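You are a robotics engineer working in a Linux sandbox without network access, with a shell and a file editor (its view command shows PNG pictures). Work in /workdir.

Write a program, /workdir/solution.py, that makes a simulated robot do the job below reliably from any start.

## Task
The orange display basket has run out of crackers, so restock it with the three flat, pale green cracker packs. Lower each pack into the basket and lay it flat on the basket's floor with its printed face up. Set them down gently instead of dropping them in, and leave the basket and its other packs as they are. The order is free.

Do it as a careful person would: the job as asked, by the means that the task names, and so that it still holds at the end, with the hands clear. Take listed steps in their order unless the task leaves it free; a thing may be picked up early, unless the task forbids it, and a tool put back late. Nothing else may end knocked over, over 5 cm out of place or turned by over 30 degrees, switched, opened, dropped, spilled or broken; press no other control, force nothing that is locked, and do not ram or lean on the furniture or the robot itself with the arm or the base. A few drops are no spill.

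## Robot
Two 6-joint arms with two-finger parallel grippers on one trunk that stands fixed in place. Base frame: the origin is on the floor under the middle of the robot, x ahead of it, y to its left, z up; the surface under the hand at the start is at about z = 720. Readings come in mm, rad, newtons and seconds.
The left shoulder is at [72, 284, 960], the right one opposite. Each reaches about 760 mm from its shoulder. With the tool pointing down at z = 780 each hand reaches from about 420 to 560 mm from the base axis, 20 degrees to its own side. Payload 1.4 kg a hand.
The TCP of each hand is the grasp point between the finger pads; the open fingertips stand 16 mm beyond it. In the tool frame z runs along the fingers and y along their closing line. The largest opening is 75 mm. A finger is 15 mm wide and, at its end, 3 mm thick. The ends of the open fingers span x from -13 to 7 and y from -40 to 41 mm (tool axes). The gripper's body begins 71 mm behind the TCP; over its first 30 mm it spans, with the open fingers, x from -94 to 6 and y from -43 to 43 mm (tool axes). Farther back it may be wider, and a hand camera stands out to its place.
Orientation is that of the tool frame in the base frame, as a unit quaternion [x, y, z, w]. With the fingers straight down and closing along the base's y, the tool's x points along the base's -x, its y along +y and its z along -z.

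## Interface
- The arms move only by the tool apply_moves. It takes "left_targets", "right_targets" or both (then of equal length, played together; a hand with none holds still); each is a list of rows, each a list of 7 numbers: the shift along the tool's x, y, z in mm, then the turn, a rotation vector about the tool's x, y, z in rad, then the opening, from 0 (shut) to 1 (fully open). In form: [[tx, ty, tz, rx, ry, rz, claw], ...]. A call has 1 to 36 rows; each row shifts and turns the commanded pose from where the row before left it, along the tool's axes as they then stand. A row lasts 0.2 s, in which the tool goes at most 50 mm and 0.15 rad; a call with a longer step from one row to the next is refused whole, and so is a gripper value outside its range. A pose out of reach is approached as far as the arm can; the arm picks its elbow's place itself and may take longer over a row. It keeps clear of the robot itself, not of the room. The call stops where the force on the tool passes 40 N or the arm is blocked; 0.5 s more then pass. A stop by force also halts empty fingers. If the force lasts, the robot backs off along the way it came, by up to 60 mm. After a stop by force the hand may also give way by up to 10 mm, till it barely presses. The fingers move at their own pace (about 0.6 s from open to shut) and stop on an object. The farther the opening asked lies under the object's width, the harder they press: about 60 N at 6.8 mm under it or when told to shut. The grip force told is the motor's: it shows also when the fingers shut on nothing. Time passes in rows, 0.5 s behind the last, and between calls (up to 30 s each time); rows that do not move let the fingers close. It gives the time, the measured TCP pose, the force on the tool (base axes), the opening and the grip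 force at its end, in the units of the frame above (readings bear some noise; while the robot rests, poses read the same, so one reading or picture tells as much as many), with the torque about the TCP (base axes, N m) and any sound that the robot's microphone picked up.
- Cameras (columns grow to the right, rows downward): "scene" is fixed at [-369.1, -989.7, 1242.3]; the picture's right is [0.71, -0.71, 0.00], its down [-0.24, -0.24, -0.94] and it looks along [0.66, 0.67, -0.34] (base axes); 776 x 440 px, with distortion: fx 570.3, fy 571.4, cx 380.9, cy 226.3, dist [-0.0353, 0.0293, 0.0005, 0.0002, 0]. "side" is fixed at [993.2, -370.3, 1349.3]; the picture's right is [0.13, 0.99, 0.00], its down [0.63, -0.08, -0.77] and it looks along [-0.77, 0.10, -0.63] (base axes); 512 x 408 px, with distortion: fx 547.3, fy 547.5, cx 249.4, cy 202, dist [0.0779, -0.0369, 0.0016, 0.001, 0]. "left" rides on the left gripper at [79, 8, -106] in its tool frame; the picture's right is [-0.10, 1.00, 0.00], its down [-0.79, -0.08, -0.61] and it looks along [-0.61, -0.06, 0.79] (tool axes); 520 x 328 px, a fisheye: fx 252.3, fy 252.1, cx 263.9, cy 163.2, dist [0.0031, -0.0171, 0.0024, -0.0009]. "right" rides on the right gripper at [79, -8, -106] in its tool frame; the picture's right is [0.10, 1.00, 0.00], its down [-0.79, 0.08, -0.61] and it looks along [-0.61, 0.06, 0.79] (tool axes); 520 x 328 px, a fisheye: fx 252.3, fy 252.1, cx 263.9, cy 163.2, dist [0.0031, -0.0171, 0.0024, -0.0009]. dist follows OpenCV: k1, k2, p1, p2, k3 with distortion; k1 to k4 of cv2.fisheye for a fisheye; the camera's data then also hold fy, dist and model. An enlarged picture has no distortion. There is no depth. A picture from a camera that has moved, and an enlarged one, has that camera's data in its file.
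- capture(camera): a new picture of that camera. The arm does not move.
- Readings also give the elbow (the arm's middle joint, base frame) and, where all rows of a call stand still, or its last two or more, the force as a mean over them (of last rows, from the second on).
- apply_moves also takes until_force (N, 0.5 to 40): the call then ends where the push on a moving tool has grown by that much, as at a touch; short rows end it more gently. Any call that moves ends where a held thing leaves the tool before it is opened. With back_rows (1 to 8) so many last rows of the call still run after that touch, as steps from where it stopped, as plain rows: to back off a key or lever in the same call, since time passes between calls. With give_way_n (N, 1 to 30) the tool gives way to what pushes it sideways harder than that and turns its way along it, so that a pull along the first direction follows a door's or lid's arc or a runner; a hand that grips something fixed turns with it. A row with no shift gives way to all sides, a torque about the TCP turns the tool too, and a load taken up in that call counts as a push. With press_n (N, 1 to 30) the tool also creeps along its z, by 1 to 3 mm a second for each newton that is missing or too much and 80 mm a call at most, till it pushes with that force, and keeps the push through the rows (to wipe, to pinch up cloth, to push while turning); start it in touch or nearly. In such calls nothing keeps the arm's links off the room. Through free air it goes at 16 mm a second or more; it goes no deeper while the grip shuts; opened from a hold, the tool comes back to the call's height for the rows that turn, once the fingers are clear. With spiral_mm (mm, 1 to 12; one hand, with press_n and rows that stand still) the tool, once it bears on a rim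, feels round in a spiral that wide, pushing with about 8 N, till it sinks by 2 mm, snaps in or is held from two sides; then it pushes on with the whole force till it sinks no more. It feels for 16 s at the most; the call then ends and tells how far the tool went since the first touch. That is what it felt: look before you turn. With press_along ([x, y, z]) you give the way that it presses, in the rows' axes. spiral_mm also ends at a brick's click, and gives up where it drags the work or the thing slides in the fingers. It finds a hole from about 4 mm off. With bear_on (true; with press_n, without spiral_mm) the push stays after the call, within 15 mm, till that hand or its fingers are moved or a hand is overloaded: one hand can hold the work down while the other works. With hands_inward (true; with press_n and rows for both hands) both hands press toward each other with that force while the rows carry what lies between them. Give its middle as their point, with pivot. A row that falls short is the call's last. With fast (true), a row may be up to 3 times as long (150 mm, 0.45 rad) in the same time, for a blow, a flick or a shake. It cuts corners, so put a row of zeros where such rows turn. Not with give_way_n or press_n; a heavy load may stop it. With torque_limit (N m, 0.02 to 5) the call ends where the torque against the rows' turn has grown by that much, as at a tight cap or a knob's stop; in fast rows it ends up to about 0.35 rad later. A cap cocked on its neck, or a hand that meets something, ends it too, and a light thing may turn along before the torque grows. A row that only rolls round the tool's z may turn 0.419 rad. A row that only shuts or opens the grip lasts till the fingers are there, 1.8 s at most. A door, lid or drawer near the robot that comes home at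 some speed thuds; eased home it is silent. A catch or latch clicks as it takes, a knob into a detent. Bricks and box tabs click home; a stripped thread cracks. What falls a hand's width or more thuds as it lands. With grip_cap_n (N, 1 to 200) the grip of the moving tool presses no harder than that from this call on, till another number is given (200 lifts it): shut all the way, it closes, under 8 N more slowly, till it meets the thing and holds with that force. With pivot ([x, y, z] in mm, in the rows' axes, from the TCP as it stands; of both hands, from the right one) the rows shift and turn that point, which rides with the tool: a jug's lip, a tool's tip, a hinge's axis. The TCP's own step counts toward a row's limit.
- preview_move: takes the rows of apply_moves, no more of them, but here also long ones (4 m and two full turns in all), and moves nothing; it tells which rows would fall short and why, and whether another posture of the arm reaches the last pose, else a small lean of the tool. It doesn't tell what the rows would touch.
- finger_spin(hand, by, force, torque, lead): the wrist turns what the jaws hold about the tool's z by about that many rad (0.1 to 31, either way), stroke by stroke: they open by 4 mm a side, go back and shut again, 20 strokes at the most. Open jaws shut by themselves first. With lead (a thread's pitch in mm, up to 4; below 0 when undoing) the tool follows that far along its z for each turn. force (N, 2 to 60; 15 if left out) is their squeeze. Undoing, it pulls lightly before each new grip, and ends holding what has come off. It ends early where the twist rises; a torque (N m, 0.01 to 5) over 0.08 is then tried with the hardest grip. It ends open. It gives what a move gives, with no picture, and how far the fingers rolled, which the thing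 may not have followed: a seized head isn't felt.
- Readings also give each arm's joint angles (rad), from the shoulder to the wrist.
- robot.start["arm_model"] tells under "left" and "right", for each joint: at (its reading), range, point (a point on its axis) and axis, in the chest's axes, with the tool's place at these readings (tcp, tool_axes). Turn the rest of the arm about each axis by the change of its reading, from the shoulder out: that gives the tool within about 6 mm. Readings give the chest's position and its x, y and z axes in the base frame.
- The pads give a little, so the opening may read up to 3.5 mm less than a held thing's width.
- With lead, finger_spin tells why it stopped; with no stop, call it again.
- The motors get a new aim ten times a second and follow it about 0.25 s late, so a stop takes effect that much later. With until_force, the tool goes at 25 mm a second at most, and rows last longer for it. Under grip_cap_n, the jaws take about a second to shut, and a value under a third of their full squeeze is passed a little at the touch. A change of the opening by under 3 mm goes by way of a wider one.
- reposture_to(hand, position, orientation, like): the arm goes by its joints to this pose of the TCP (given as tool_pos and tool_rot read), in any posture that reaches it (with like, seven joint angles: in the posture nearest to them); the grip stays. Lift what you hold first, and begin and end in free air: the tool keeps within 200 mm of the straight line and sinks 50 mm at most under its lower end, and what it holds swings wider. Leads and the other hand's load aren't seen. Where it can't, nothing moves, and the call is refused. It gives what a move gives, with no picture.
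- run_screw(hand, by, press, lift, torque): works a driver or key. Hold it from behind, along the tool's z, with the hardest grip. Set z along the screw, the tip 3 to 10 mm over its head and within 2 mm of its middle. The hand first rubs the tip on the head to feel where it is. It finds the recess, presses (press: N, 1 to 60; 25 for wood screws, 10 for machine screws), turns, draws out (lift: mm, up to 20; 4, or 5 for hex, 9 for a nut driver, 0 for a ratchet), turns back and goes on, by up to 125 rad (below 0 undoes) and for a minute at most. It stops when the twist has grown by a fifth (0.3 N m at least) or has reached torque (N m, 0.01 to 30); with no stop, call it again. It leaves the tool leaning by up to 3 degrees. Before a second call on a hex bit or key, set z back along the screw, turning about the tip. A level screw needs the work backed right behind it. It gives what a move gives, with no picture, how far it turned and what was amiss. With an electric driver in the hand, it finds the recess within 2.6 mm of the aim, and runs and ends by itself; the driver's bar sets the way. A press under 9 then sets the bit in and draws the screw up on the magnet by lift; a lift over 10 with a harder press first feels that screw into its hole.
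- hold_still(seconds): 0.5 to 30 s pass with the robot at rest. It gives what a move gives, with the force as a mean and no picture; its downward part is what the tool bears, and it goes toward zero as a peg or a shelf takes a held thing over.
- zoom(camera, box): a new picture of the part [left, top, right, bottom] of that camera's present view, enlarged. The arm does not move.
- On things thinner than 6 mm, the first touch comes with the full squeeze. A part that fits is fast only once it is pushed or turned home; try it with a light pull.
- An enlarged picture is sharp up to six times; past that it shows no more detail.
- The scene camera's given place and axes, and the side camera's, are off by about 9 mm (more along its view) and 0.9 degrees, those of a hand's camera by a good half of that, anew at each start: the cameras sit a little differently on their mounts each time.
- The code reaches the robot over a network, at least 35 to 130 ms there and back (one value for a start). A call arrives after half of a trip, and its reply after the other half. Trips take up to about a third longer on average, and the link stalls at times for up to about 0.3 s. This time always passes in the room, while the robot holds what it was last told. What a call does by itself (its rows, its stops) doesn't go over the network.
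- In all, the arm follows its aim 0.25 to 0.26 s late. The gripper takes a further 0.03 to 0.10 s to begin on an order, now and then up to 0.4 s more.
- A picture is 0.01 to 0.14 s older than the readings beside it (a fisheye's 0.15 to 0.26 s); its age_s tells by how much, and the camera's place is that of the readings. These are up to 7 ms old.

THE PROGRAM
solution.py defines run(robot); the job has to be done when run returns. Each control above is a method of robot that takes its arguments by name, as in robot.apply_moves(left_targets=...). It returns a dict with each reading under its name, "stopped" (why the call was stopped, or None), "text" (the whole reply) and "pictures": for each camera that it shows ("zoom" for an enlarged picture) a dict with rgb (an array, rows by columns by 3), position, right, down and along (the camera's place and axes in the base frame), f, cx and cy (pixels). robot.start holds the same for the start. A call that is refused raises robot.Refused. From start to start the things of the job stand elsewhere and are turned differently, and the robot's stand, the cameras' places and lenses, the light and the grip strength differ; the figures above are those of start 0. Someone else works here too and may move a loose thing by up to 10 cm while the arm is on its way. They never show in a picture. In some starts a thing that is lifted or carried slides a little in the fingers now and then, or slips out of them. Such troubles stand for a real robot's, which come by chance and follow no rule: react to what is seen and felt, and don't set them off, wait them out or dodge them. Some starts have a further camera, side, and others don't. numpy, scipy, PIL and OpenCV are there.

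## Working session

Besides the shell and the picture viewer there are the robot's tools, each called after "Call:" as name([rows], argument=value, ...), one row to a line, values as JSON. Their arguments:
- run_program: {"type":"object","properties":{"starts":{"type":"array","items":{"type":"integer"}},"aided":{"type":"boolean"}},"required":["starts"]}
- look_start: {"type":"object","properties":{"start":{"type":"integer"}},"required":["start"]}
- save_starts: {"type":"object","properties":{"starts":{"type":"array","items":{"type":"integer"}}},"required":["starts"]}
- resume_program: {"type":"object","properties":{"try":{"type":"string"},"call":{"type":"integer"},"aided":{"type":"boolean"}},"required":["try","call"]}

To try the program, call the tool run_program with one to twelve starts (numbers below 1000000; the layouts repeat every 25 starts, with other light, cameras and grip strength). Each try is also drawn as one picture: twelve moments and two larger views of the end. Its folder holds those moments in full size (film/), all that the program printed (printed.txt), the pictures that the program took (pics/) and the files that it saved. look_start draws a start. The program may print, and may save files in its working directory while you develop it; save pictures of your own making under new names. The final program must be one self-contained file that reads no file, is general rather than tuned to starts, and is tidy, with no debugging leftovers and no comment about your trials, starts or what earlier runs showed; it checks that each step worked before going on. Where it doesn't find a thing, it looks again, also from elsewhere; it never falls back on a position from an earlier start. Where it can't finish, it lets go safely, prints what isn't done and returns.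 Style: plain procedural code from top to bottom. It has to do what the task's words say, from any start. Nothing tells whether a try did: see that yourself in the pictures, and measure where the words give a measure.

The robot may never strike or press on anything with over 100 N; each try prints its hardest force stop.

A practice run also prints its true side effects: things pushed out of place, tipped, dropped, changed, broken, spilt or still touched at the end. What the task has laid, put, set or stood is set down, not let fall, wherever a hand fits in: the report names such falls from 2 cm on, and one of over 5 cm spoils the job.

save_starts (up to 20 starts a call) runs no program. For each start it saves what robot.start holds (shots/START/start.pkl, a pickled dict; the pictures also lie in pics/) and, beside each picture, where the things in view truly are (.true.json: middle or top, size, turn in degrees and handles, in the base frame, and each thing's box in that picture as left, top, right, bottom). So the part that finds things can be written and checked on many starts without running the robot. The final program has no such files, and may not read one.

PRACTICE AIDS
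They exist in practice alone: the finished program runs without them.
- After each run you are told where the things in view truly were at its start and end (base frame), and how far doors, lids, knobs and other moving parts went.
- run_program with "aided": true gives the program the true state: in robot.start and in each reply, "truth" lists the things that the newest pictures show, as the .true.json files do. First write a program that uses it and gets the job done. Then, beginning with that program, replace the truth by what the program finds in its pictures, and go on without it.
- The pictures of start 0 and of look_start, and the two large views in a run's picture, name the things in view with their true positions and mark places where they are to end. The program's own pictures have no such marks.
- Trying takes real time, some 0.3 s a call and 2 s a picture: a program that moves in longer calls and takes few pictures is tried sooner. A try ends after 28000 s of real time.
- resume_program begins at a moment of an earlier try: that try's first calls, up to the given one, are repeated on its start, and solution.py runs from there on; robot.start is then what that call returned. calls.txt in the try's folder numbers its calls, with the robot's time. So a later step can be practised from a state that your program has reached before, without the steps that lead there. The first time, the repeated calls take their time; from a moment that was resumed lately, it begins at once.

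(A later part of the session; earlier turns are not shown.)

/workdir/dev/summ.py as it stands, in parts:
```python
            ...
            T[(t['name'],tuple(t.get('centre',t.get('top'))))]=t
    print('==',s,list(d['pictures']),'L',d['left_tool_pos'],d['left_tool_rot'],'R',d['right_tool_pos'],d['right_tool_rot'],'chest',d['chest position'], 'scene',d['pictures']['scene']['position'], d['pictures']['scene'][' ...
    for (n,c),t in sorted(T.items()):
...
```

View /workdir/dev/m1.png

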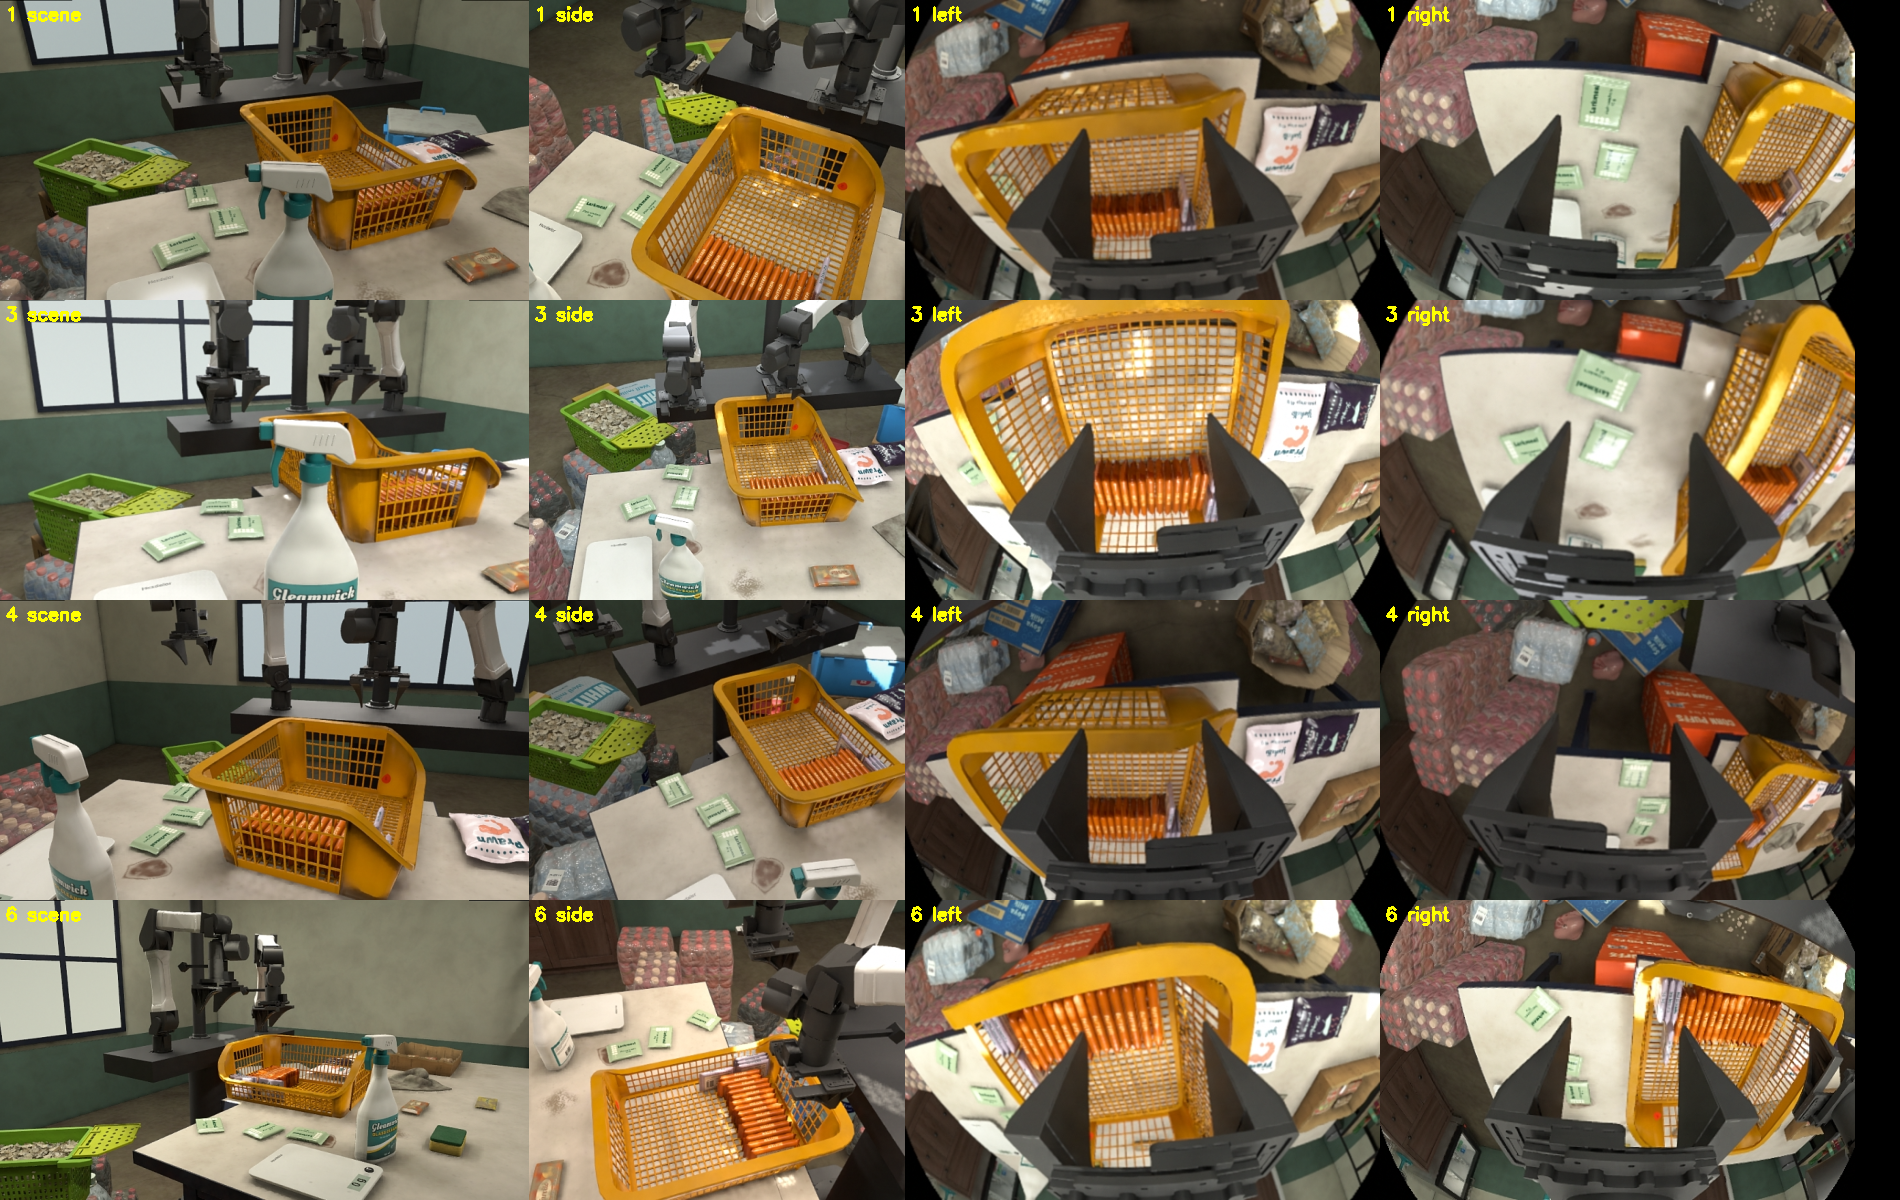

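View /workdir/dev/m2.png

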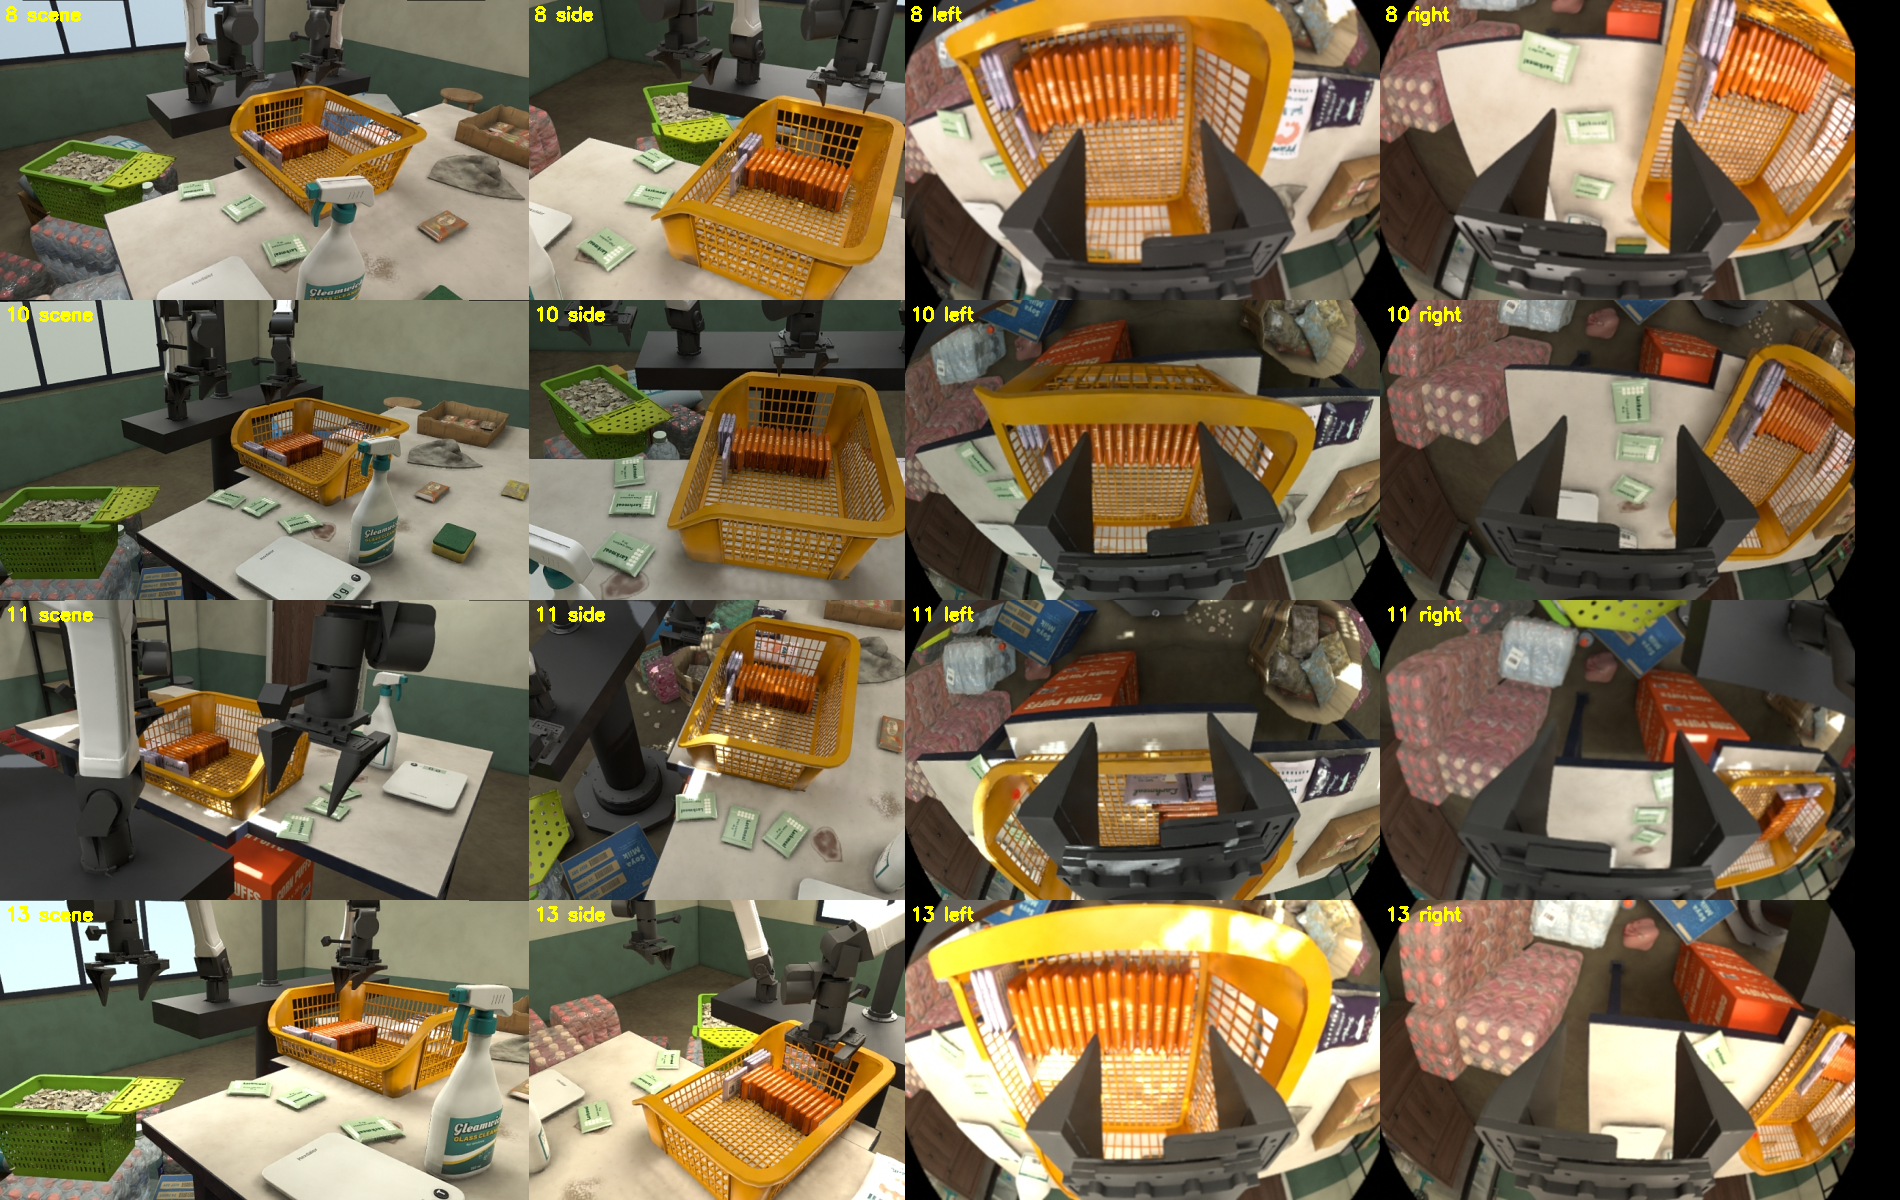

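```bash
cd /workdir && cat > dev/loc.py <<'E'
import pickle,json,glob,os
import numpy as np
np.set_printoptions(precision=1,suppress=True,linewidth=200)
for s in sorted(int(x) for x in os.listdir('shots')):
    if not os.path.exists(f'shots/{s}/start.pkl'): continue
    T={}
    for f in glob.glob(f'shots/{s}/pics/*.true.json'):
        for t in json.load(open(f))['things']:
            T[(t['name'],tuple(t.get('centre',t.get('top'))))]=t
    B=[t for t in T.values() if t['name']=='orange display basket'][0]
    a=np.radians(B['yaw']);R=np.array([[np.cos(a),-np.sin(a)],[np.sin(a),np.cos(a)]])
    sw=np.array([R.T@(np.array(t['centre'][:2])-B['top'][:2]) for t in T.values() if 'sandw' in t['name']])
    te=np.array(sorted([list(R.T@(np.array(t['centre'][:2])-B['top'][:2])) for t in T.values() if 'tea' in t['name']]))
    print(s,B['top'][:2],B['yaw'],'sand x',sw[:,0].min().round(),sw[:,0].max().round(),'y',sw[:,1].min().round(),sw[:,1].max().round(),'tea',te.round().tolist())
d=pickle.load(open('shots/5/start.pkl','rb'))
print(d['arm_model']['right'])
E
python3 dev/loc.py
python3 - <<'E'
import pickle,cv2,numpy as np
ims=[]
for s,c in [(8,'right'),(3,'right')]:
    d=pickle.load(open(f'/workdir/shots/{s}/start.pkl','rb'))
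    ims.append(cv2.resize(d['pictures'][c]['rgb'][:,:,::-1],None,fx=2,fy=2,interpolation=cv2.INTER_CUBIC))
cv2.imwrite('/workdir/dev/a.png',np.vstack(ims))
E
```

```text
0 [449.0, -70.0] -90.0 sand x -112.0 -98.0 y -96.0 -2.0 tea [[-144.0, -136.0], [-144.0, -124.0], [-144.0, -112.0], [-48.0, -111.0]]
1 [507.0, -106.0] 179.0 sand x -112.0 -99.0 y -97.0 106.0 tea [[-49.0, -112.0]]
3 [407.0, -57.0] 178.0 sand x -113.0 -98.0 y -97.0 44.0 tea [[-48.0, -111.0]]
4 [521.0, -103.0] 171.0 sand x -113.0 -97.0 y -98.0 27.0 tea [[-47.0, -113.0]]
5 [449.0, -70.0] -90.0 sand x -112.0 -98.0 y -96.0 -2.0 tea [[-144.0, -136.0], [-144.0, -124.0], [-144.0, -112.0], [-49.0, -111.0]]
6 [470.0, -81.0] 4.0 sand x -112.0 -105.0 y -64.0 107.0 tea []
7 [528.0, -81.0] -174.0 sand x -112.0 -99.0 y -96.0 107.0 tea [[-49.0, -111.0]]
8 [413.0, -99.0] -3.0 sand x -113.0 -107.0 y -50.0 106.0 tea []
9 [499.0, -70.0] -90.0 sand x -112.0 -98.0 y -96.0 -2.0 tea [[-144.0, -136.0], [-144.0, -124.0], [-144.0, -112.0], [-49.0, -111.0]]
10 [474.0, -99.0] -9.0 sand x -112.0 -106.0 y -64.0 107.0 tea []
11 [549.0, -70.0] -90.0 sand x -112.0 -98.0 y -96.0 -2.0 tea [[-144.0, -136.0], [-144.0, -124.0], [-144.0, -112.0], [-49.0, -111.0]]
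12 [526.0, -98.0] 177.0 sand x -112.0 -99.0 y -97.0 106.0 tea [[-49.0, -112.0]]
13 [413.0, -84.0] -6.0 sand x -112.0 -105.0 y -64.0 107.0 tea []
14 [535.0, -78.0] 177.0 sand x -112.0 -98.0 y -96.0 43.0 tea [[-48.0, -112.0]]
15 [501.0, -92.0] -174.0 sand x -113.0 -98.0 y -98.0 27.0 tea [[-48.0, -113.0]]
16 [489.0, -109.0] 1.0 sand x -113.0 -106.0 y -66.0 106.0 tea []
17 [449.0, -70.0] -90.0 sand x -112.0 -98.0 y -96.0 -2.0 tea [[-144.0, -136.0], [-144.0, -124.0], [-144.0, -112.0], [-49.0, -111.0]]
18 [449.0, -70.0] -90.0 sand x -112.0 -98.0 y -96.0 -2.0 tea [[-144.0, -136.0], [-144.0, -124.0], [-144.0, -112.0], [-49.0, -111.0]]
19 [494.0, -100.0] 1.0 sand x -113.0 -105.0 y -48.0 108.0 tea [[-145.0, -134.0]]
20 [472.0, -78.0] -4.0 sand x -113.0 -107.0 y -65.0 107.0 tea []
21 [529.0, -111.0] 6.0 sand x -113.0 -107.0 y -50.0 106.0 tea [[-144.0, -137.0]]
22 [449.0, -70.0] -90.0 sand x -112.0 -98.0 y -96.0 -2.0 tea [[-144.0, -136.0], [-144.0, -124.0], [-144.0, -112.0], [-48.0, -111.0]]
23 [474.0, -111.0] 2.0 sand x -112.0 -106.0 y -65.0 107.0 tea []
24 [519.0, -73.0] 179.0 sand x -112.0 -98.0 y -97.0 13.0 tea [[-48.0, -111.0]]
27 [450.0, -118.0] 0.0 sand x -113.0 -106.0 y -34.0 106.0 tea [[-144.0, -125.0], [-143.0, -136.0]]
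{'at': [-1.08891, 0.3749, 0.0, 1.51617, 1.2425, 1.58092, -1.08664], 'range': [[-2.58309, 3.01942], [-1.53589, 2.05949], [0.0, 0.0], [0.03491, 3.05433], [-1.53589, 1.53589], [0.03491, 3.10669], [-2.05949, 2.05949]], 'point': [[60.0, -300.0, -40.9], [69.3, -317.7, 0.0], [69.3, -317.7, 0.0], [114.1, -403.4, 245.7], [230.6, -626.2, 225.5], [249.2, -661.7, 151.8], [230.7, -627.1, 116.2]], 'axis': [[0.0, 0.0, 1.0], [0.8861, 0.4634, 0.0], [0.0, 0.0, 0.0], [0.8861, 0.4634, 0.0], [0.8861, 0.4634, 0.0], [-0.4634, 0.8861, -0.008], [-0.0053, -0.0118, -0.9999]], 'slides': [False, False, False, False, False, False, False], 'tcp': [186.0, -628.6, -14.6], 'tool_axes': [[-1.0, 0.0023, 0.0053], [0.0022, 0.9999, -0.0118], [-0.0053, -0.0118, -0.9999]]}
```

View /workdir/dev/a.png

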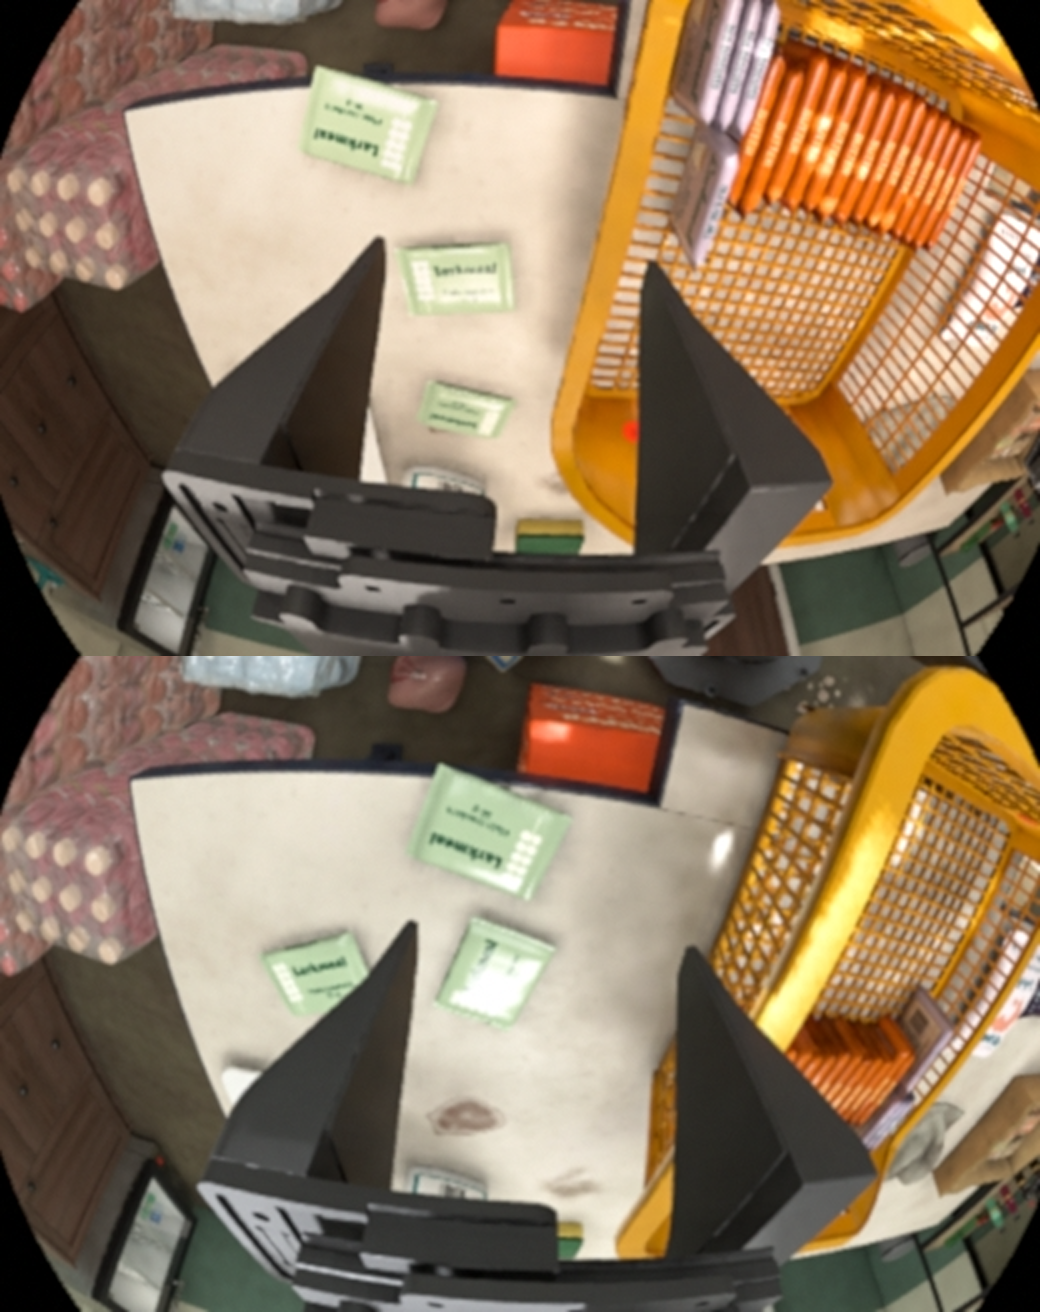

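```bash
cd /workdir && cat > dev/lib.py <<'E'
import pickle, time
import cv2
import numpy as np
from scipy.spatial.transform import Rotation as Rot
np.set_printoptions(precision=2, suppress=True, linewidth=200)

def rot(v):
    return cv2.Rodrigues(np.asarray(v, float))[0]
def rotvec(R):
    return Rot.from_matrix(R).as_rotvec()
def rz(a):
    return rot([0, 0, a])
DOWN = np.diag([-1.0, 1.0, -1.0])
def hand_rot(yaw, lean=0.0):
    """fingers point down and lean outwards along heading yaw"""
    return rz(yaw) @ rot([0, -lean, 0]) @ DOWN
def pose(r, hand):
    return np.array(r[hand + '_tool_pos'], float), Rot.from_quat(r[hand + '_tool_rot']).as_matrix()
def fk(m, q, chest=(0, 0, 960)):
    R = np.eye(3); t = np.zeros(3)
    for i in range(7):
        if i == 2: continue
        a = np.array(m['axis'][i]); a = a / np.linalg.norm(a)
        Ri = rot(a * (q[i] - m['at'][i])); p = np.array(m['point'][i])
        t = t + R @ (p - Ri @ p); R = R @ Ri
    return t + R @ np.array(m['tcp']) + chest, R @ np.array(m['tool_axes']).T
def rows_to(p0, R0, p1, R1, claw, step=40.0, turn=0.13):
    rv = rotvec(R0.T @ R1)
    n = int(max(1, np.ceil(np.linalg.norm(p1 - p0) / step), np.ceil(np.linalg.norm(rv) / turn)))
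    rows = []; R = R0
    for i in range(n):
        rows.append([*map(float, R.T @ (p1 - p0) / n), *map(float, rv / n), float(claw)])
        R = R @ rot(rv / n)
    return rows
def cam_axes(c):
    return np.array([c['right'], c['down'], c['along']], float)
def project(c, P):
    X = (np.asarray(P, float) - c['position']) @ cam_axes(c).T
    return project_cam(c, X)
def project_cam(c, X):
    d = c.get('dist'); model = c.get('model')
    if model == 'fisheye':
        r = np.hypot(X[..., 0], X[..., 1]); th = np.arctan2(r, X[..., 2]); t2 = th * th
        s = th * (1 + t2 * (d[0] + t2 * (d[1] + t2 * (d[2] + t2 * d[3])))) / np.maximum(r, 1e-9)
        x, y = X[..., 0] * s, X[..., 1] * s
    else:
        x, y = X[..., 0] / X[..., 2], X[..., 1] / X[..., 2]
        if d is not None and model == 'radial':
            r2 = x * x + y * y; k = 1 + r2 * (d[0] + r2 * (d[1] + r2 * d[4]))
            x, y = x * k + 2 * d[2] * x * y + d[3] * (r2 + 2 * x * x), y * k + d[2] * (r2 + 2 * y * y) + 2 * d[3] * x * y
    return np.stack([c['f'] * x + c['cx'], c.get('fy', c['f']) * y + c['cy']], -1)
def rays_cam(c, uv):
    uv = np.asarray(uv, float)
    x = (uv[..., 0] - c['cx']) / c['f']; y = (uv[..., 1] - c['cy']) / c.get('fy', c['f'])
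    d = c.get('dist'); model = c.get('model')
    if model == 'fisheye':
        rd = np.maximum(np.hypot(x, y), 1e-9); th = rd.copy()
        for _ in range(10):
            t2 = th * th; th = rd / (1 + t2 * (d[0] + t2 * (d[1] + t2 * (d[2] + t2 * d[3]))))
        return np.stack([x / rd * np.sin(th), y / rd * np.sin(th), np.cos(th)], -1)
    if d is not None and model == 'radial':
        x0, y0 = x, y
        for _ in range(10):
            r2 = x * x + y * y; k = 1 + r2 * (d[0] + r2 * (d[1] + r2 * d[4]))
            x, y = (x0 - 2 * d[2] * x * y - d[3] * (r2 + 2 * x * x)) / k, (y0 - d[2] * (r2 + 2 * y * y) - 2 * d[3] * x * y) / k
    v = np.stack([x, y, np.ones_like(x)], -1)
    return v / np.linalg.norm(v, axis=-1, keepdims=True)
def rays(c, uv):
    return rays_cam(c, uv) @ cam_axes(c)
def on_plane(c, uv, z):
    v = rays(c, uv); p = np.asarray(c['position'], float)
    return p + v * ((z - p[2]) / v[..., 2])[..., None]
E
cat > dev/explib.py <<'E'
S = {'log': []}
def init(robot):
    S['robot'] = robot; S['r'] = robot.start
    S['cmd'] = {h: pose(robot.start, h) for h in ('left', 'right')}
    S['claw'] = {'left': 1.0, 'right': 1.0}
    S['log'].append(('start', robot.start, dict(S['cmd'])))
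def report(tag, r, hand='right'):
    p, R = pose(r, hand); pc, Rc = S['cmd'][hand]
    print(tag, 't', r['time'], 'pos', p, 'err', p - pc, 'rot', np.degrees(rotvec(R @ Rc.T)), 'F', r[hand + '_force'], 'w', r[hand + '_width'], r[hand + '_grasp_force'], r['stopped'])
def go(hand, p, R, claw=None, tag='go', step=40.0, extra=0, **kw):
    if claw is not None: S['claw'][hand] = claw
    p = np.array(p, float)
    rows = rows_to(*S['cmd'][hand], p, R, S['claw'][hand], step) + [[0, 0, 0, 0, 0, 0, S['claw'][hand]]] * extra
    for i in range(0, len(rows), 36):
        r = S['robot'].apply_moves(**{hand + '_targets': rows[i:i + 36]}, **kw)
    S['cmd'][hand] = (p, R); S['r'] = r
    report(tag, r, hand); S['log'].append((tag, r, dict(S['cmd'])))
    return r
def cap(cam, tag='cap'):
    r = S['robot'].capture(camera=cam); S['log'].append((tag, r, dict(S['cmd']))); return r
def zoom_at(cam, P, half, tag='zoom'):
    c = S['robot'].start['pictures'][cam]
    u, v = project(c, np.array(P, float)); h, w = c['rgb'].shape[:2]
    k = half * c['f'] / np.linalg.norm(np.array(P) - c['position'])
    box = [int(max(0, u - k * 1.3)), int(max(0, v - k)), int(min(w, u + k * 1.3)), int(min(h, v + k))]
    try:
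        r = S['robot'].zoom(camera=cam, box=box); S['log'].append((tag, r, dict(S['cmd']))); return r
    except S['robot'].Refused as e:
        print('zoom refused', e)
def save():
    pickle.dump([(t, dict(r), c) for t, r, c in S['log']], open('log.pkl', 'wb'))
E
cat > dev/e1.py <<'E'
def run(robot):
    init(robot)
    try:
        print(robot.start.keys())
        p, R = S['cmd']['left']
        r = go('left', [p[0], p[1], 1000], R)
        print(r['text'], r.keys(), r['pictures'].keys())
        go('left', [330, 200, 1020], hand_rot(-0.4))
        r = cap('left'); print(r['text'], r.keys())
        go('right', [400, -420, 980], hand_rot(-0.2, 0.5))
        cap('right')
        go('right', [450, -420, 980], hand_rot(-0.2, 0.65))
        cap('right')
        r = robot.zoom(camera='right', box=[160, 40, 360, 200]); S['log'].append(('z', r, dict(S['cmd'])))
        print(r['text'], {k: (v.shape if k == 'rgb' else v) for k, v in r['pictures']['zoom'].items()})
        go('right', [450, -150, 1000], hand_rot(0.4, 0.5))
        cap('right')
        go('right', [450, -150, 1100], hand_rot(0.4, 0.7))
        cap('right')
        go('right', [450, -450, 950], hand_rot(0, 0))
        for yaw in (0, 0.8, 1.57, -0.8, -1.57):
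            go('right', [470, -460, 780], hand_rot(yaw, 0))
            cap('right')
            zoom_at('scene', [470, -460, 860], 150)
            zoom_at('side', [470, -460, 860], 150)
    finally:
        save()
E
cat dev/lib.py dev/explib.py dev/e1.py > solution.py
```

```text
(no output)
```

Call:
run_program(starts=[6], aided=true)

```text
start 6: the program ran to its end; ended at 24 s after 33 calls; force stops 0; side effects: none; picture: runs/003_start6/film.png
truly, at the start (base frame, mm): cracker pack middle [410.0, -463.0, 725.0], turned -44.0 degrees; orange display basket top [470.0, -81.0, 726.0], turned 4.0 degrees; cracker pack middle [549.0, -415.0, 725.0], turned 79.0 degrees; cracker pack middle [655.0, -381.0, 725.0], turned -174.0 degrees; sandwich biscuit pack middle [355.0, 18.0, 753.0], turned 2.0 degrees; sandwich biscuit pack middle [359.0, 3.0, 753.0], turned 2.0 degrees; sandwich biscuit pack middle [358.0, -13.0, 753.0], turned 2.0 degrees; sandwich biscuit pack middle [357.0, -28.0, 753.0], turned 2.0 degrees; sandwich biscuit pack middle [358.0, -44.0, 753.0], turned 2.0 degrees; sandwich biscuit pack middle [356.0, -60.0, 753.0], turned 2.0 degrees; sandwich biscuit pack middle [358.0, -75.0, 753.0], turned 3.0 degrees; sandwich biscuit pack middle [363.0, -91.0, 753.0], turned 2.0 degrees; sandwich biscuit pack middle [364.0, -106.0, 753.0], turned 3.0 degrees; sandwich biscuit pack middle [361.0, -122.0, 753.0], turned 2.0 degrees; sandwich biscuit pack middle [364.0, -137.0, 753.0], turned 2.0 degrees; sandwich biscuit pack middle [363.0, -153.0, 753.0], turned 2.0 degrees
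truly, at the end (base frame, mm): cracker pack middle [410.0, -463.0, 725.0], turned -44.0 degrees; orange display basket top [470.0, -81.0, 726.0], turned 4.0 degrees; cracker pack middle [549.0, -415.0, 725.0], turned 79.0 degrees; cracker pack middle [655.0, -381.0, 725.0], turned -174.0 degrees; tea biscuit pack middle [429.0, -195.0, 759.0], turned 4.0 degrees; tea biscuit pack middle [336.0, -226.0, 759.0], turned 4.0 degrees; tea biscuit pack middle [335.0, -214.0, 759.0], turned 4.0 degrees; tea biscuit pack middle [334.0, -202.0, 759.0], turned 4.0 degrees; sandwich biscuit pack middle [374.0, -184.0, 753.0], turned 2.0 degrees; sandwich biscuit pack middle [378.0, -168.0, 753.0], turned 2.0 degrees; crisp bag middle [455.0, 209.0, 741.0], turned -89.0 degrees; kitchen scale middle [760.0, -550.0, 729.0], turned 90.0 degrees; sandwich biscuit pack middle [363.0, -153.0, 753.0], turned 2.0 degrees; sandwich biscuit pack middle [355.0, 18.0, 753.0], turned 2.0 degrees; crisp bag middle [417.0, 358.0, 741.0], turned 3.0 degrees; sandwich biscuit pack middle [364.0, -137.0, 753.0], turned 2.0 degrees
pos: [262.6, -294.1, 1013.0]
right_tool_rot: [0.0, 1.0, 0.003, 0.0]
right_force: [0.7, 0.1, 1.2]
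right_ft_torque: [-0.01, -0.02, -0.02]
right_width: 75.0
right_grasp_force: 0.0
right_joint angles: [0.019, -0.091, 0.0, 1.782, 1.45, 1.566, 0.021]
right_elbow: [56.0, -303.6, 1223.3]
left joints allow a turn about the tool's z of: [0.349, -1.047]
chest position: [-0.1, 0.1, 960.2]
chest axes: [[1.0, 0.0, 0.0], [0.0, 1.0, 0.0], [0.0, 0.0, 1.0]] dict_keys(['stopped', 'text', 'time', 'left_tool_pos', 'left_tool_rot', 'left_force', 'left_ft_torque', 'left_width', 'left_grasp_force', 'left_joint angles', 'left_elbow', 'right_tool_pos', 'right_tool_rot', 'right_force', 'right_ft_torque', 'right_width', 'right_grasp_force', 'right_joint angles', 'right_elbow', "left joints allow a turn about the tool's z of", 'chest position', 'chest axes', 'truth', 'pictures']) dict_keys([])
go t 2.8 pos [ 331.3  200.2 1018.6] err [ 1.3  0.2 -1.4] rot [0.49 0.13 0.32] F [6.1, -4.8, 2.2] w 75.2 0.1 None
taken dict_keys(['stopped', 'text', 'taken', 'truth', 'pictures'])
go t 4.4 pos [ 401.  -418.9  984. ] err [1.  1.1 4. ] rot [-0.32 -0.43  0.01] F [-1.8, 1.3, -0.2] w 75.0 0.0 None
go t 5.4 pos [ 448.3 -421.7  981.2] err [-1.7 -1.7  1.2] rot [-0.16  0.21 -0.23] F [-6.0, 0.8, -2.8] w 75.0 0.1 None
2.24 times; it has an f, cx and cy of its own {'position': array([ 322.6, -404.3, 1017.9]), 'right': array([ 0.12,  0.99, -0.06]), 'down': array([0.27, 0.03, 0.96]), 'along': array([ 0.96, -0.13, -0.26]), 'f': 565.6, 'cx': 271.3, 'cy': 376.7, 'age_s': 0.25, 'rgb': (520, 520, 3)}
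go t 7.5 pos [ 449.5 -152.1  999.6] err [-0.5 -2.1 -0.4] rot [ 0.   -0.3   0.16] F [-6.8, -3.1, -3.5] w 75.0 0.1 None
go t 8.8 pos [ 452.8 -150.1 1097.5] err [ 2.8 -0.1 -2.5] rot [-0.36  0.17  0.18] F [7.2, 1.8, 5.1] w 75.0 0.1 None
go t 11.2 pos [ 453.5 -446.5  949.8] err [ 3.5  3.5 -0.2] rot [ 0.11 -0.8  -0.23] F [-1.2, 0.9, -2.3] w 75.0 0.0 None
go t 12.7 pos [ 474.3 -457.3  787.1] err [4.3 2.7 7.1] rot [-0.23 -0.92 -0.23] F [-1.9, 1.0, 2.0] w 75.0 0.0 None
go t 14.8 pos [ 467.8 -460.6  773.8] err [-2.2 -0.6 -6.2] rot [ 0.37  0.9  -0.81] F [3.5, -1.8, -2.7] w 75.0 0.0 None
go t 17.0 pos [ 467.8 -460.4  774.7] err [-2.2 -0.4 -5.3] rot [ 0.24  0.89 -0.6 ] F [-0.7, 0.5, -0.9] w 75.0 0.1 None
go t 21.6 pos [ 467.1 -458.1  775.6] err [-2.9  1.9 -4.4] rot [0.31 0.74 0.55] F [-6.6, 2.1, -1.0] w 75.0 0.0 None
go t 23.4 pos [ 469.4 -458.2  775.2] err [-0.6  1.8 -4.8] rot [0.16 0.49 0.44] F [8.0, -4.0, -2.6] w 75.0 0.0 None
```

```bash
cd /workdir && ls runs/003_start6 runs/003_start6/pics; head -c 1500 runs/003_start6/calls.txt; cat > dev/tile.py <<'E'
import sys,cv2,numpy as np,os
out,cols,w=sys.argv[1],int(sys.argv[2]),int(sys.argv[3])
ims=[]
for f in sys.argv[4:]:
    im=cv2.imread(f); im=cv2.resize(im,(w,int(im.shape[0]*w/im.shape[1])),interpolation=cv2.INTER_CUBIC if w>im.shape[1] else cv2.INTER_AREA)
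    cv2.putText(im,os.path.basename(f)[:-4],(5,15),0,0.5,(0,255,255),1); ims.append(im)
rows=[]
for i in range(0,len(ims),cols):
    r=ims[i:i+cols]; h=max(x.shape[0] for x in r); row=np.zeros((h,w*cols,3),np.uint8)
    for j,x in enumerate(r): row[:x.shape[0],j*w:(j+1)*w]=x
    rows.append(row)
cv2.imwrite(out,np.vstack(rows))
E
python3 dev/tile.py dev/a.png 3 520 $(ls runs/003_start6/pics/*right.png | sed -n 2,10p)
python3 dev/tile.py dev/b.png 4 480 $(ls runs/003_start6/pics/*zoom*.png)
```

```text
runs/003_start6:
calls.txt
film
film.png
log.pkl
pics
printed.txt
solution.py

runs/003_start6/pics:
000_left.json
000_left.png
000_right.json
000_right.png
000_scene.json
000_scene.png
000_side.json
000_side.png
003_left.json
003_left.png
005_right.json
005_right.png
008_right.json
008_right.png
009_zoom.json
009_zoom.png
011_right.json
011_right.png
013_right.json
013_right.png
017_right.json
017_right.png
018_zoom.json
018_zoom.png
019_zoom.json
019_zoom.png
021_right.json
021_right.png
022_zoom.json
022_zoom.png
023_zoom.json
023_zoom.png
026_right.json
026_right.png
027_zoom.json
027_zoom.png
028_zoom.json
028_zoom.png
030_right.json
030_right.png
031_zoom.json
031_zoom.png
032_zoom.json
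032_zoom.png
035_right.json
035_right.png
036_zoom.json
036_zoom.png
037_zoom.json
037_zoom.png
1 1.0 s apply_moves
2 2.8 s apply_moves
3 2.9 s capture
4 4.4 s apply_moves
5 4.5 s capture
6 5.4 s apply_moves
7 5.5 s capture
8 5.5 s zoom
9 7.5 s apply_moves
10 7.5 s capture
11 8.8 s apply_moves
12 8.8 s capture
13 11.2 s apply_moves
14 12.7 s apply_moves
15 12.8 s capture
16 12.8 s zoom
17 12.9 s zoom
18 14.8 s apply_moves
19 15.0 s capture
20 15.1 s zoom
21 15.1 s zoom
22 17.0 s apply_moves
23 17.0 s capture
24 17.1 s zoom
25 17.1 s zoom
26 21.6 s apply_moves
27 21.6 s capture
28 21.6 s zoom
29 21.7 s zoom
30 23.4 s apply_moves
31 23.5 s capture
32 23.5 s zoom
33 23.6 s zoom
```

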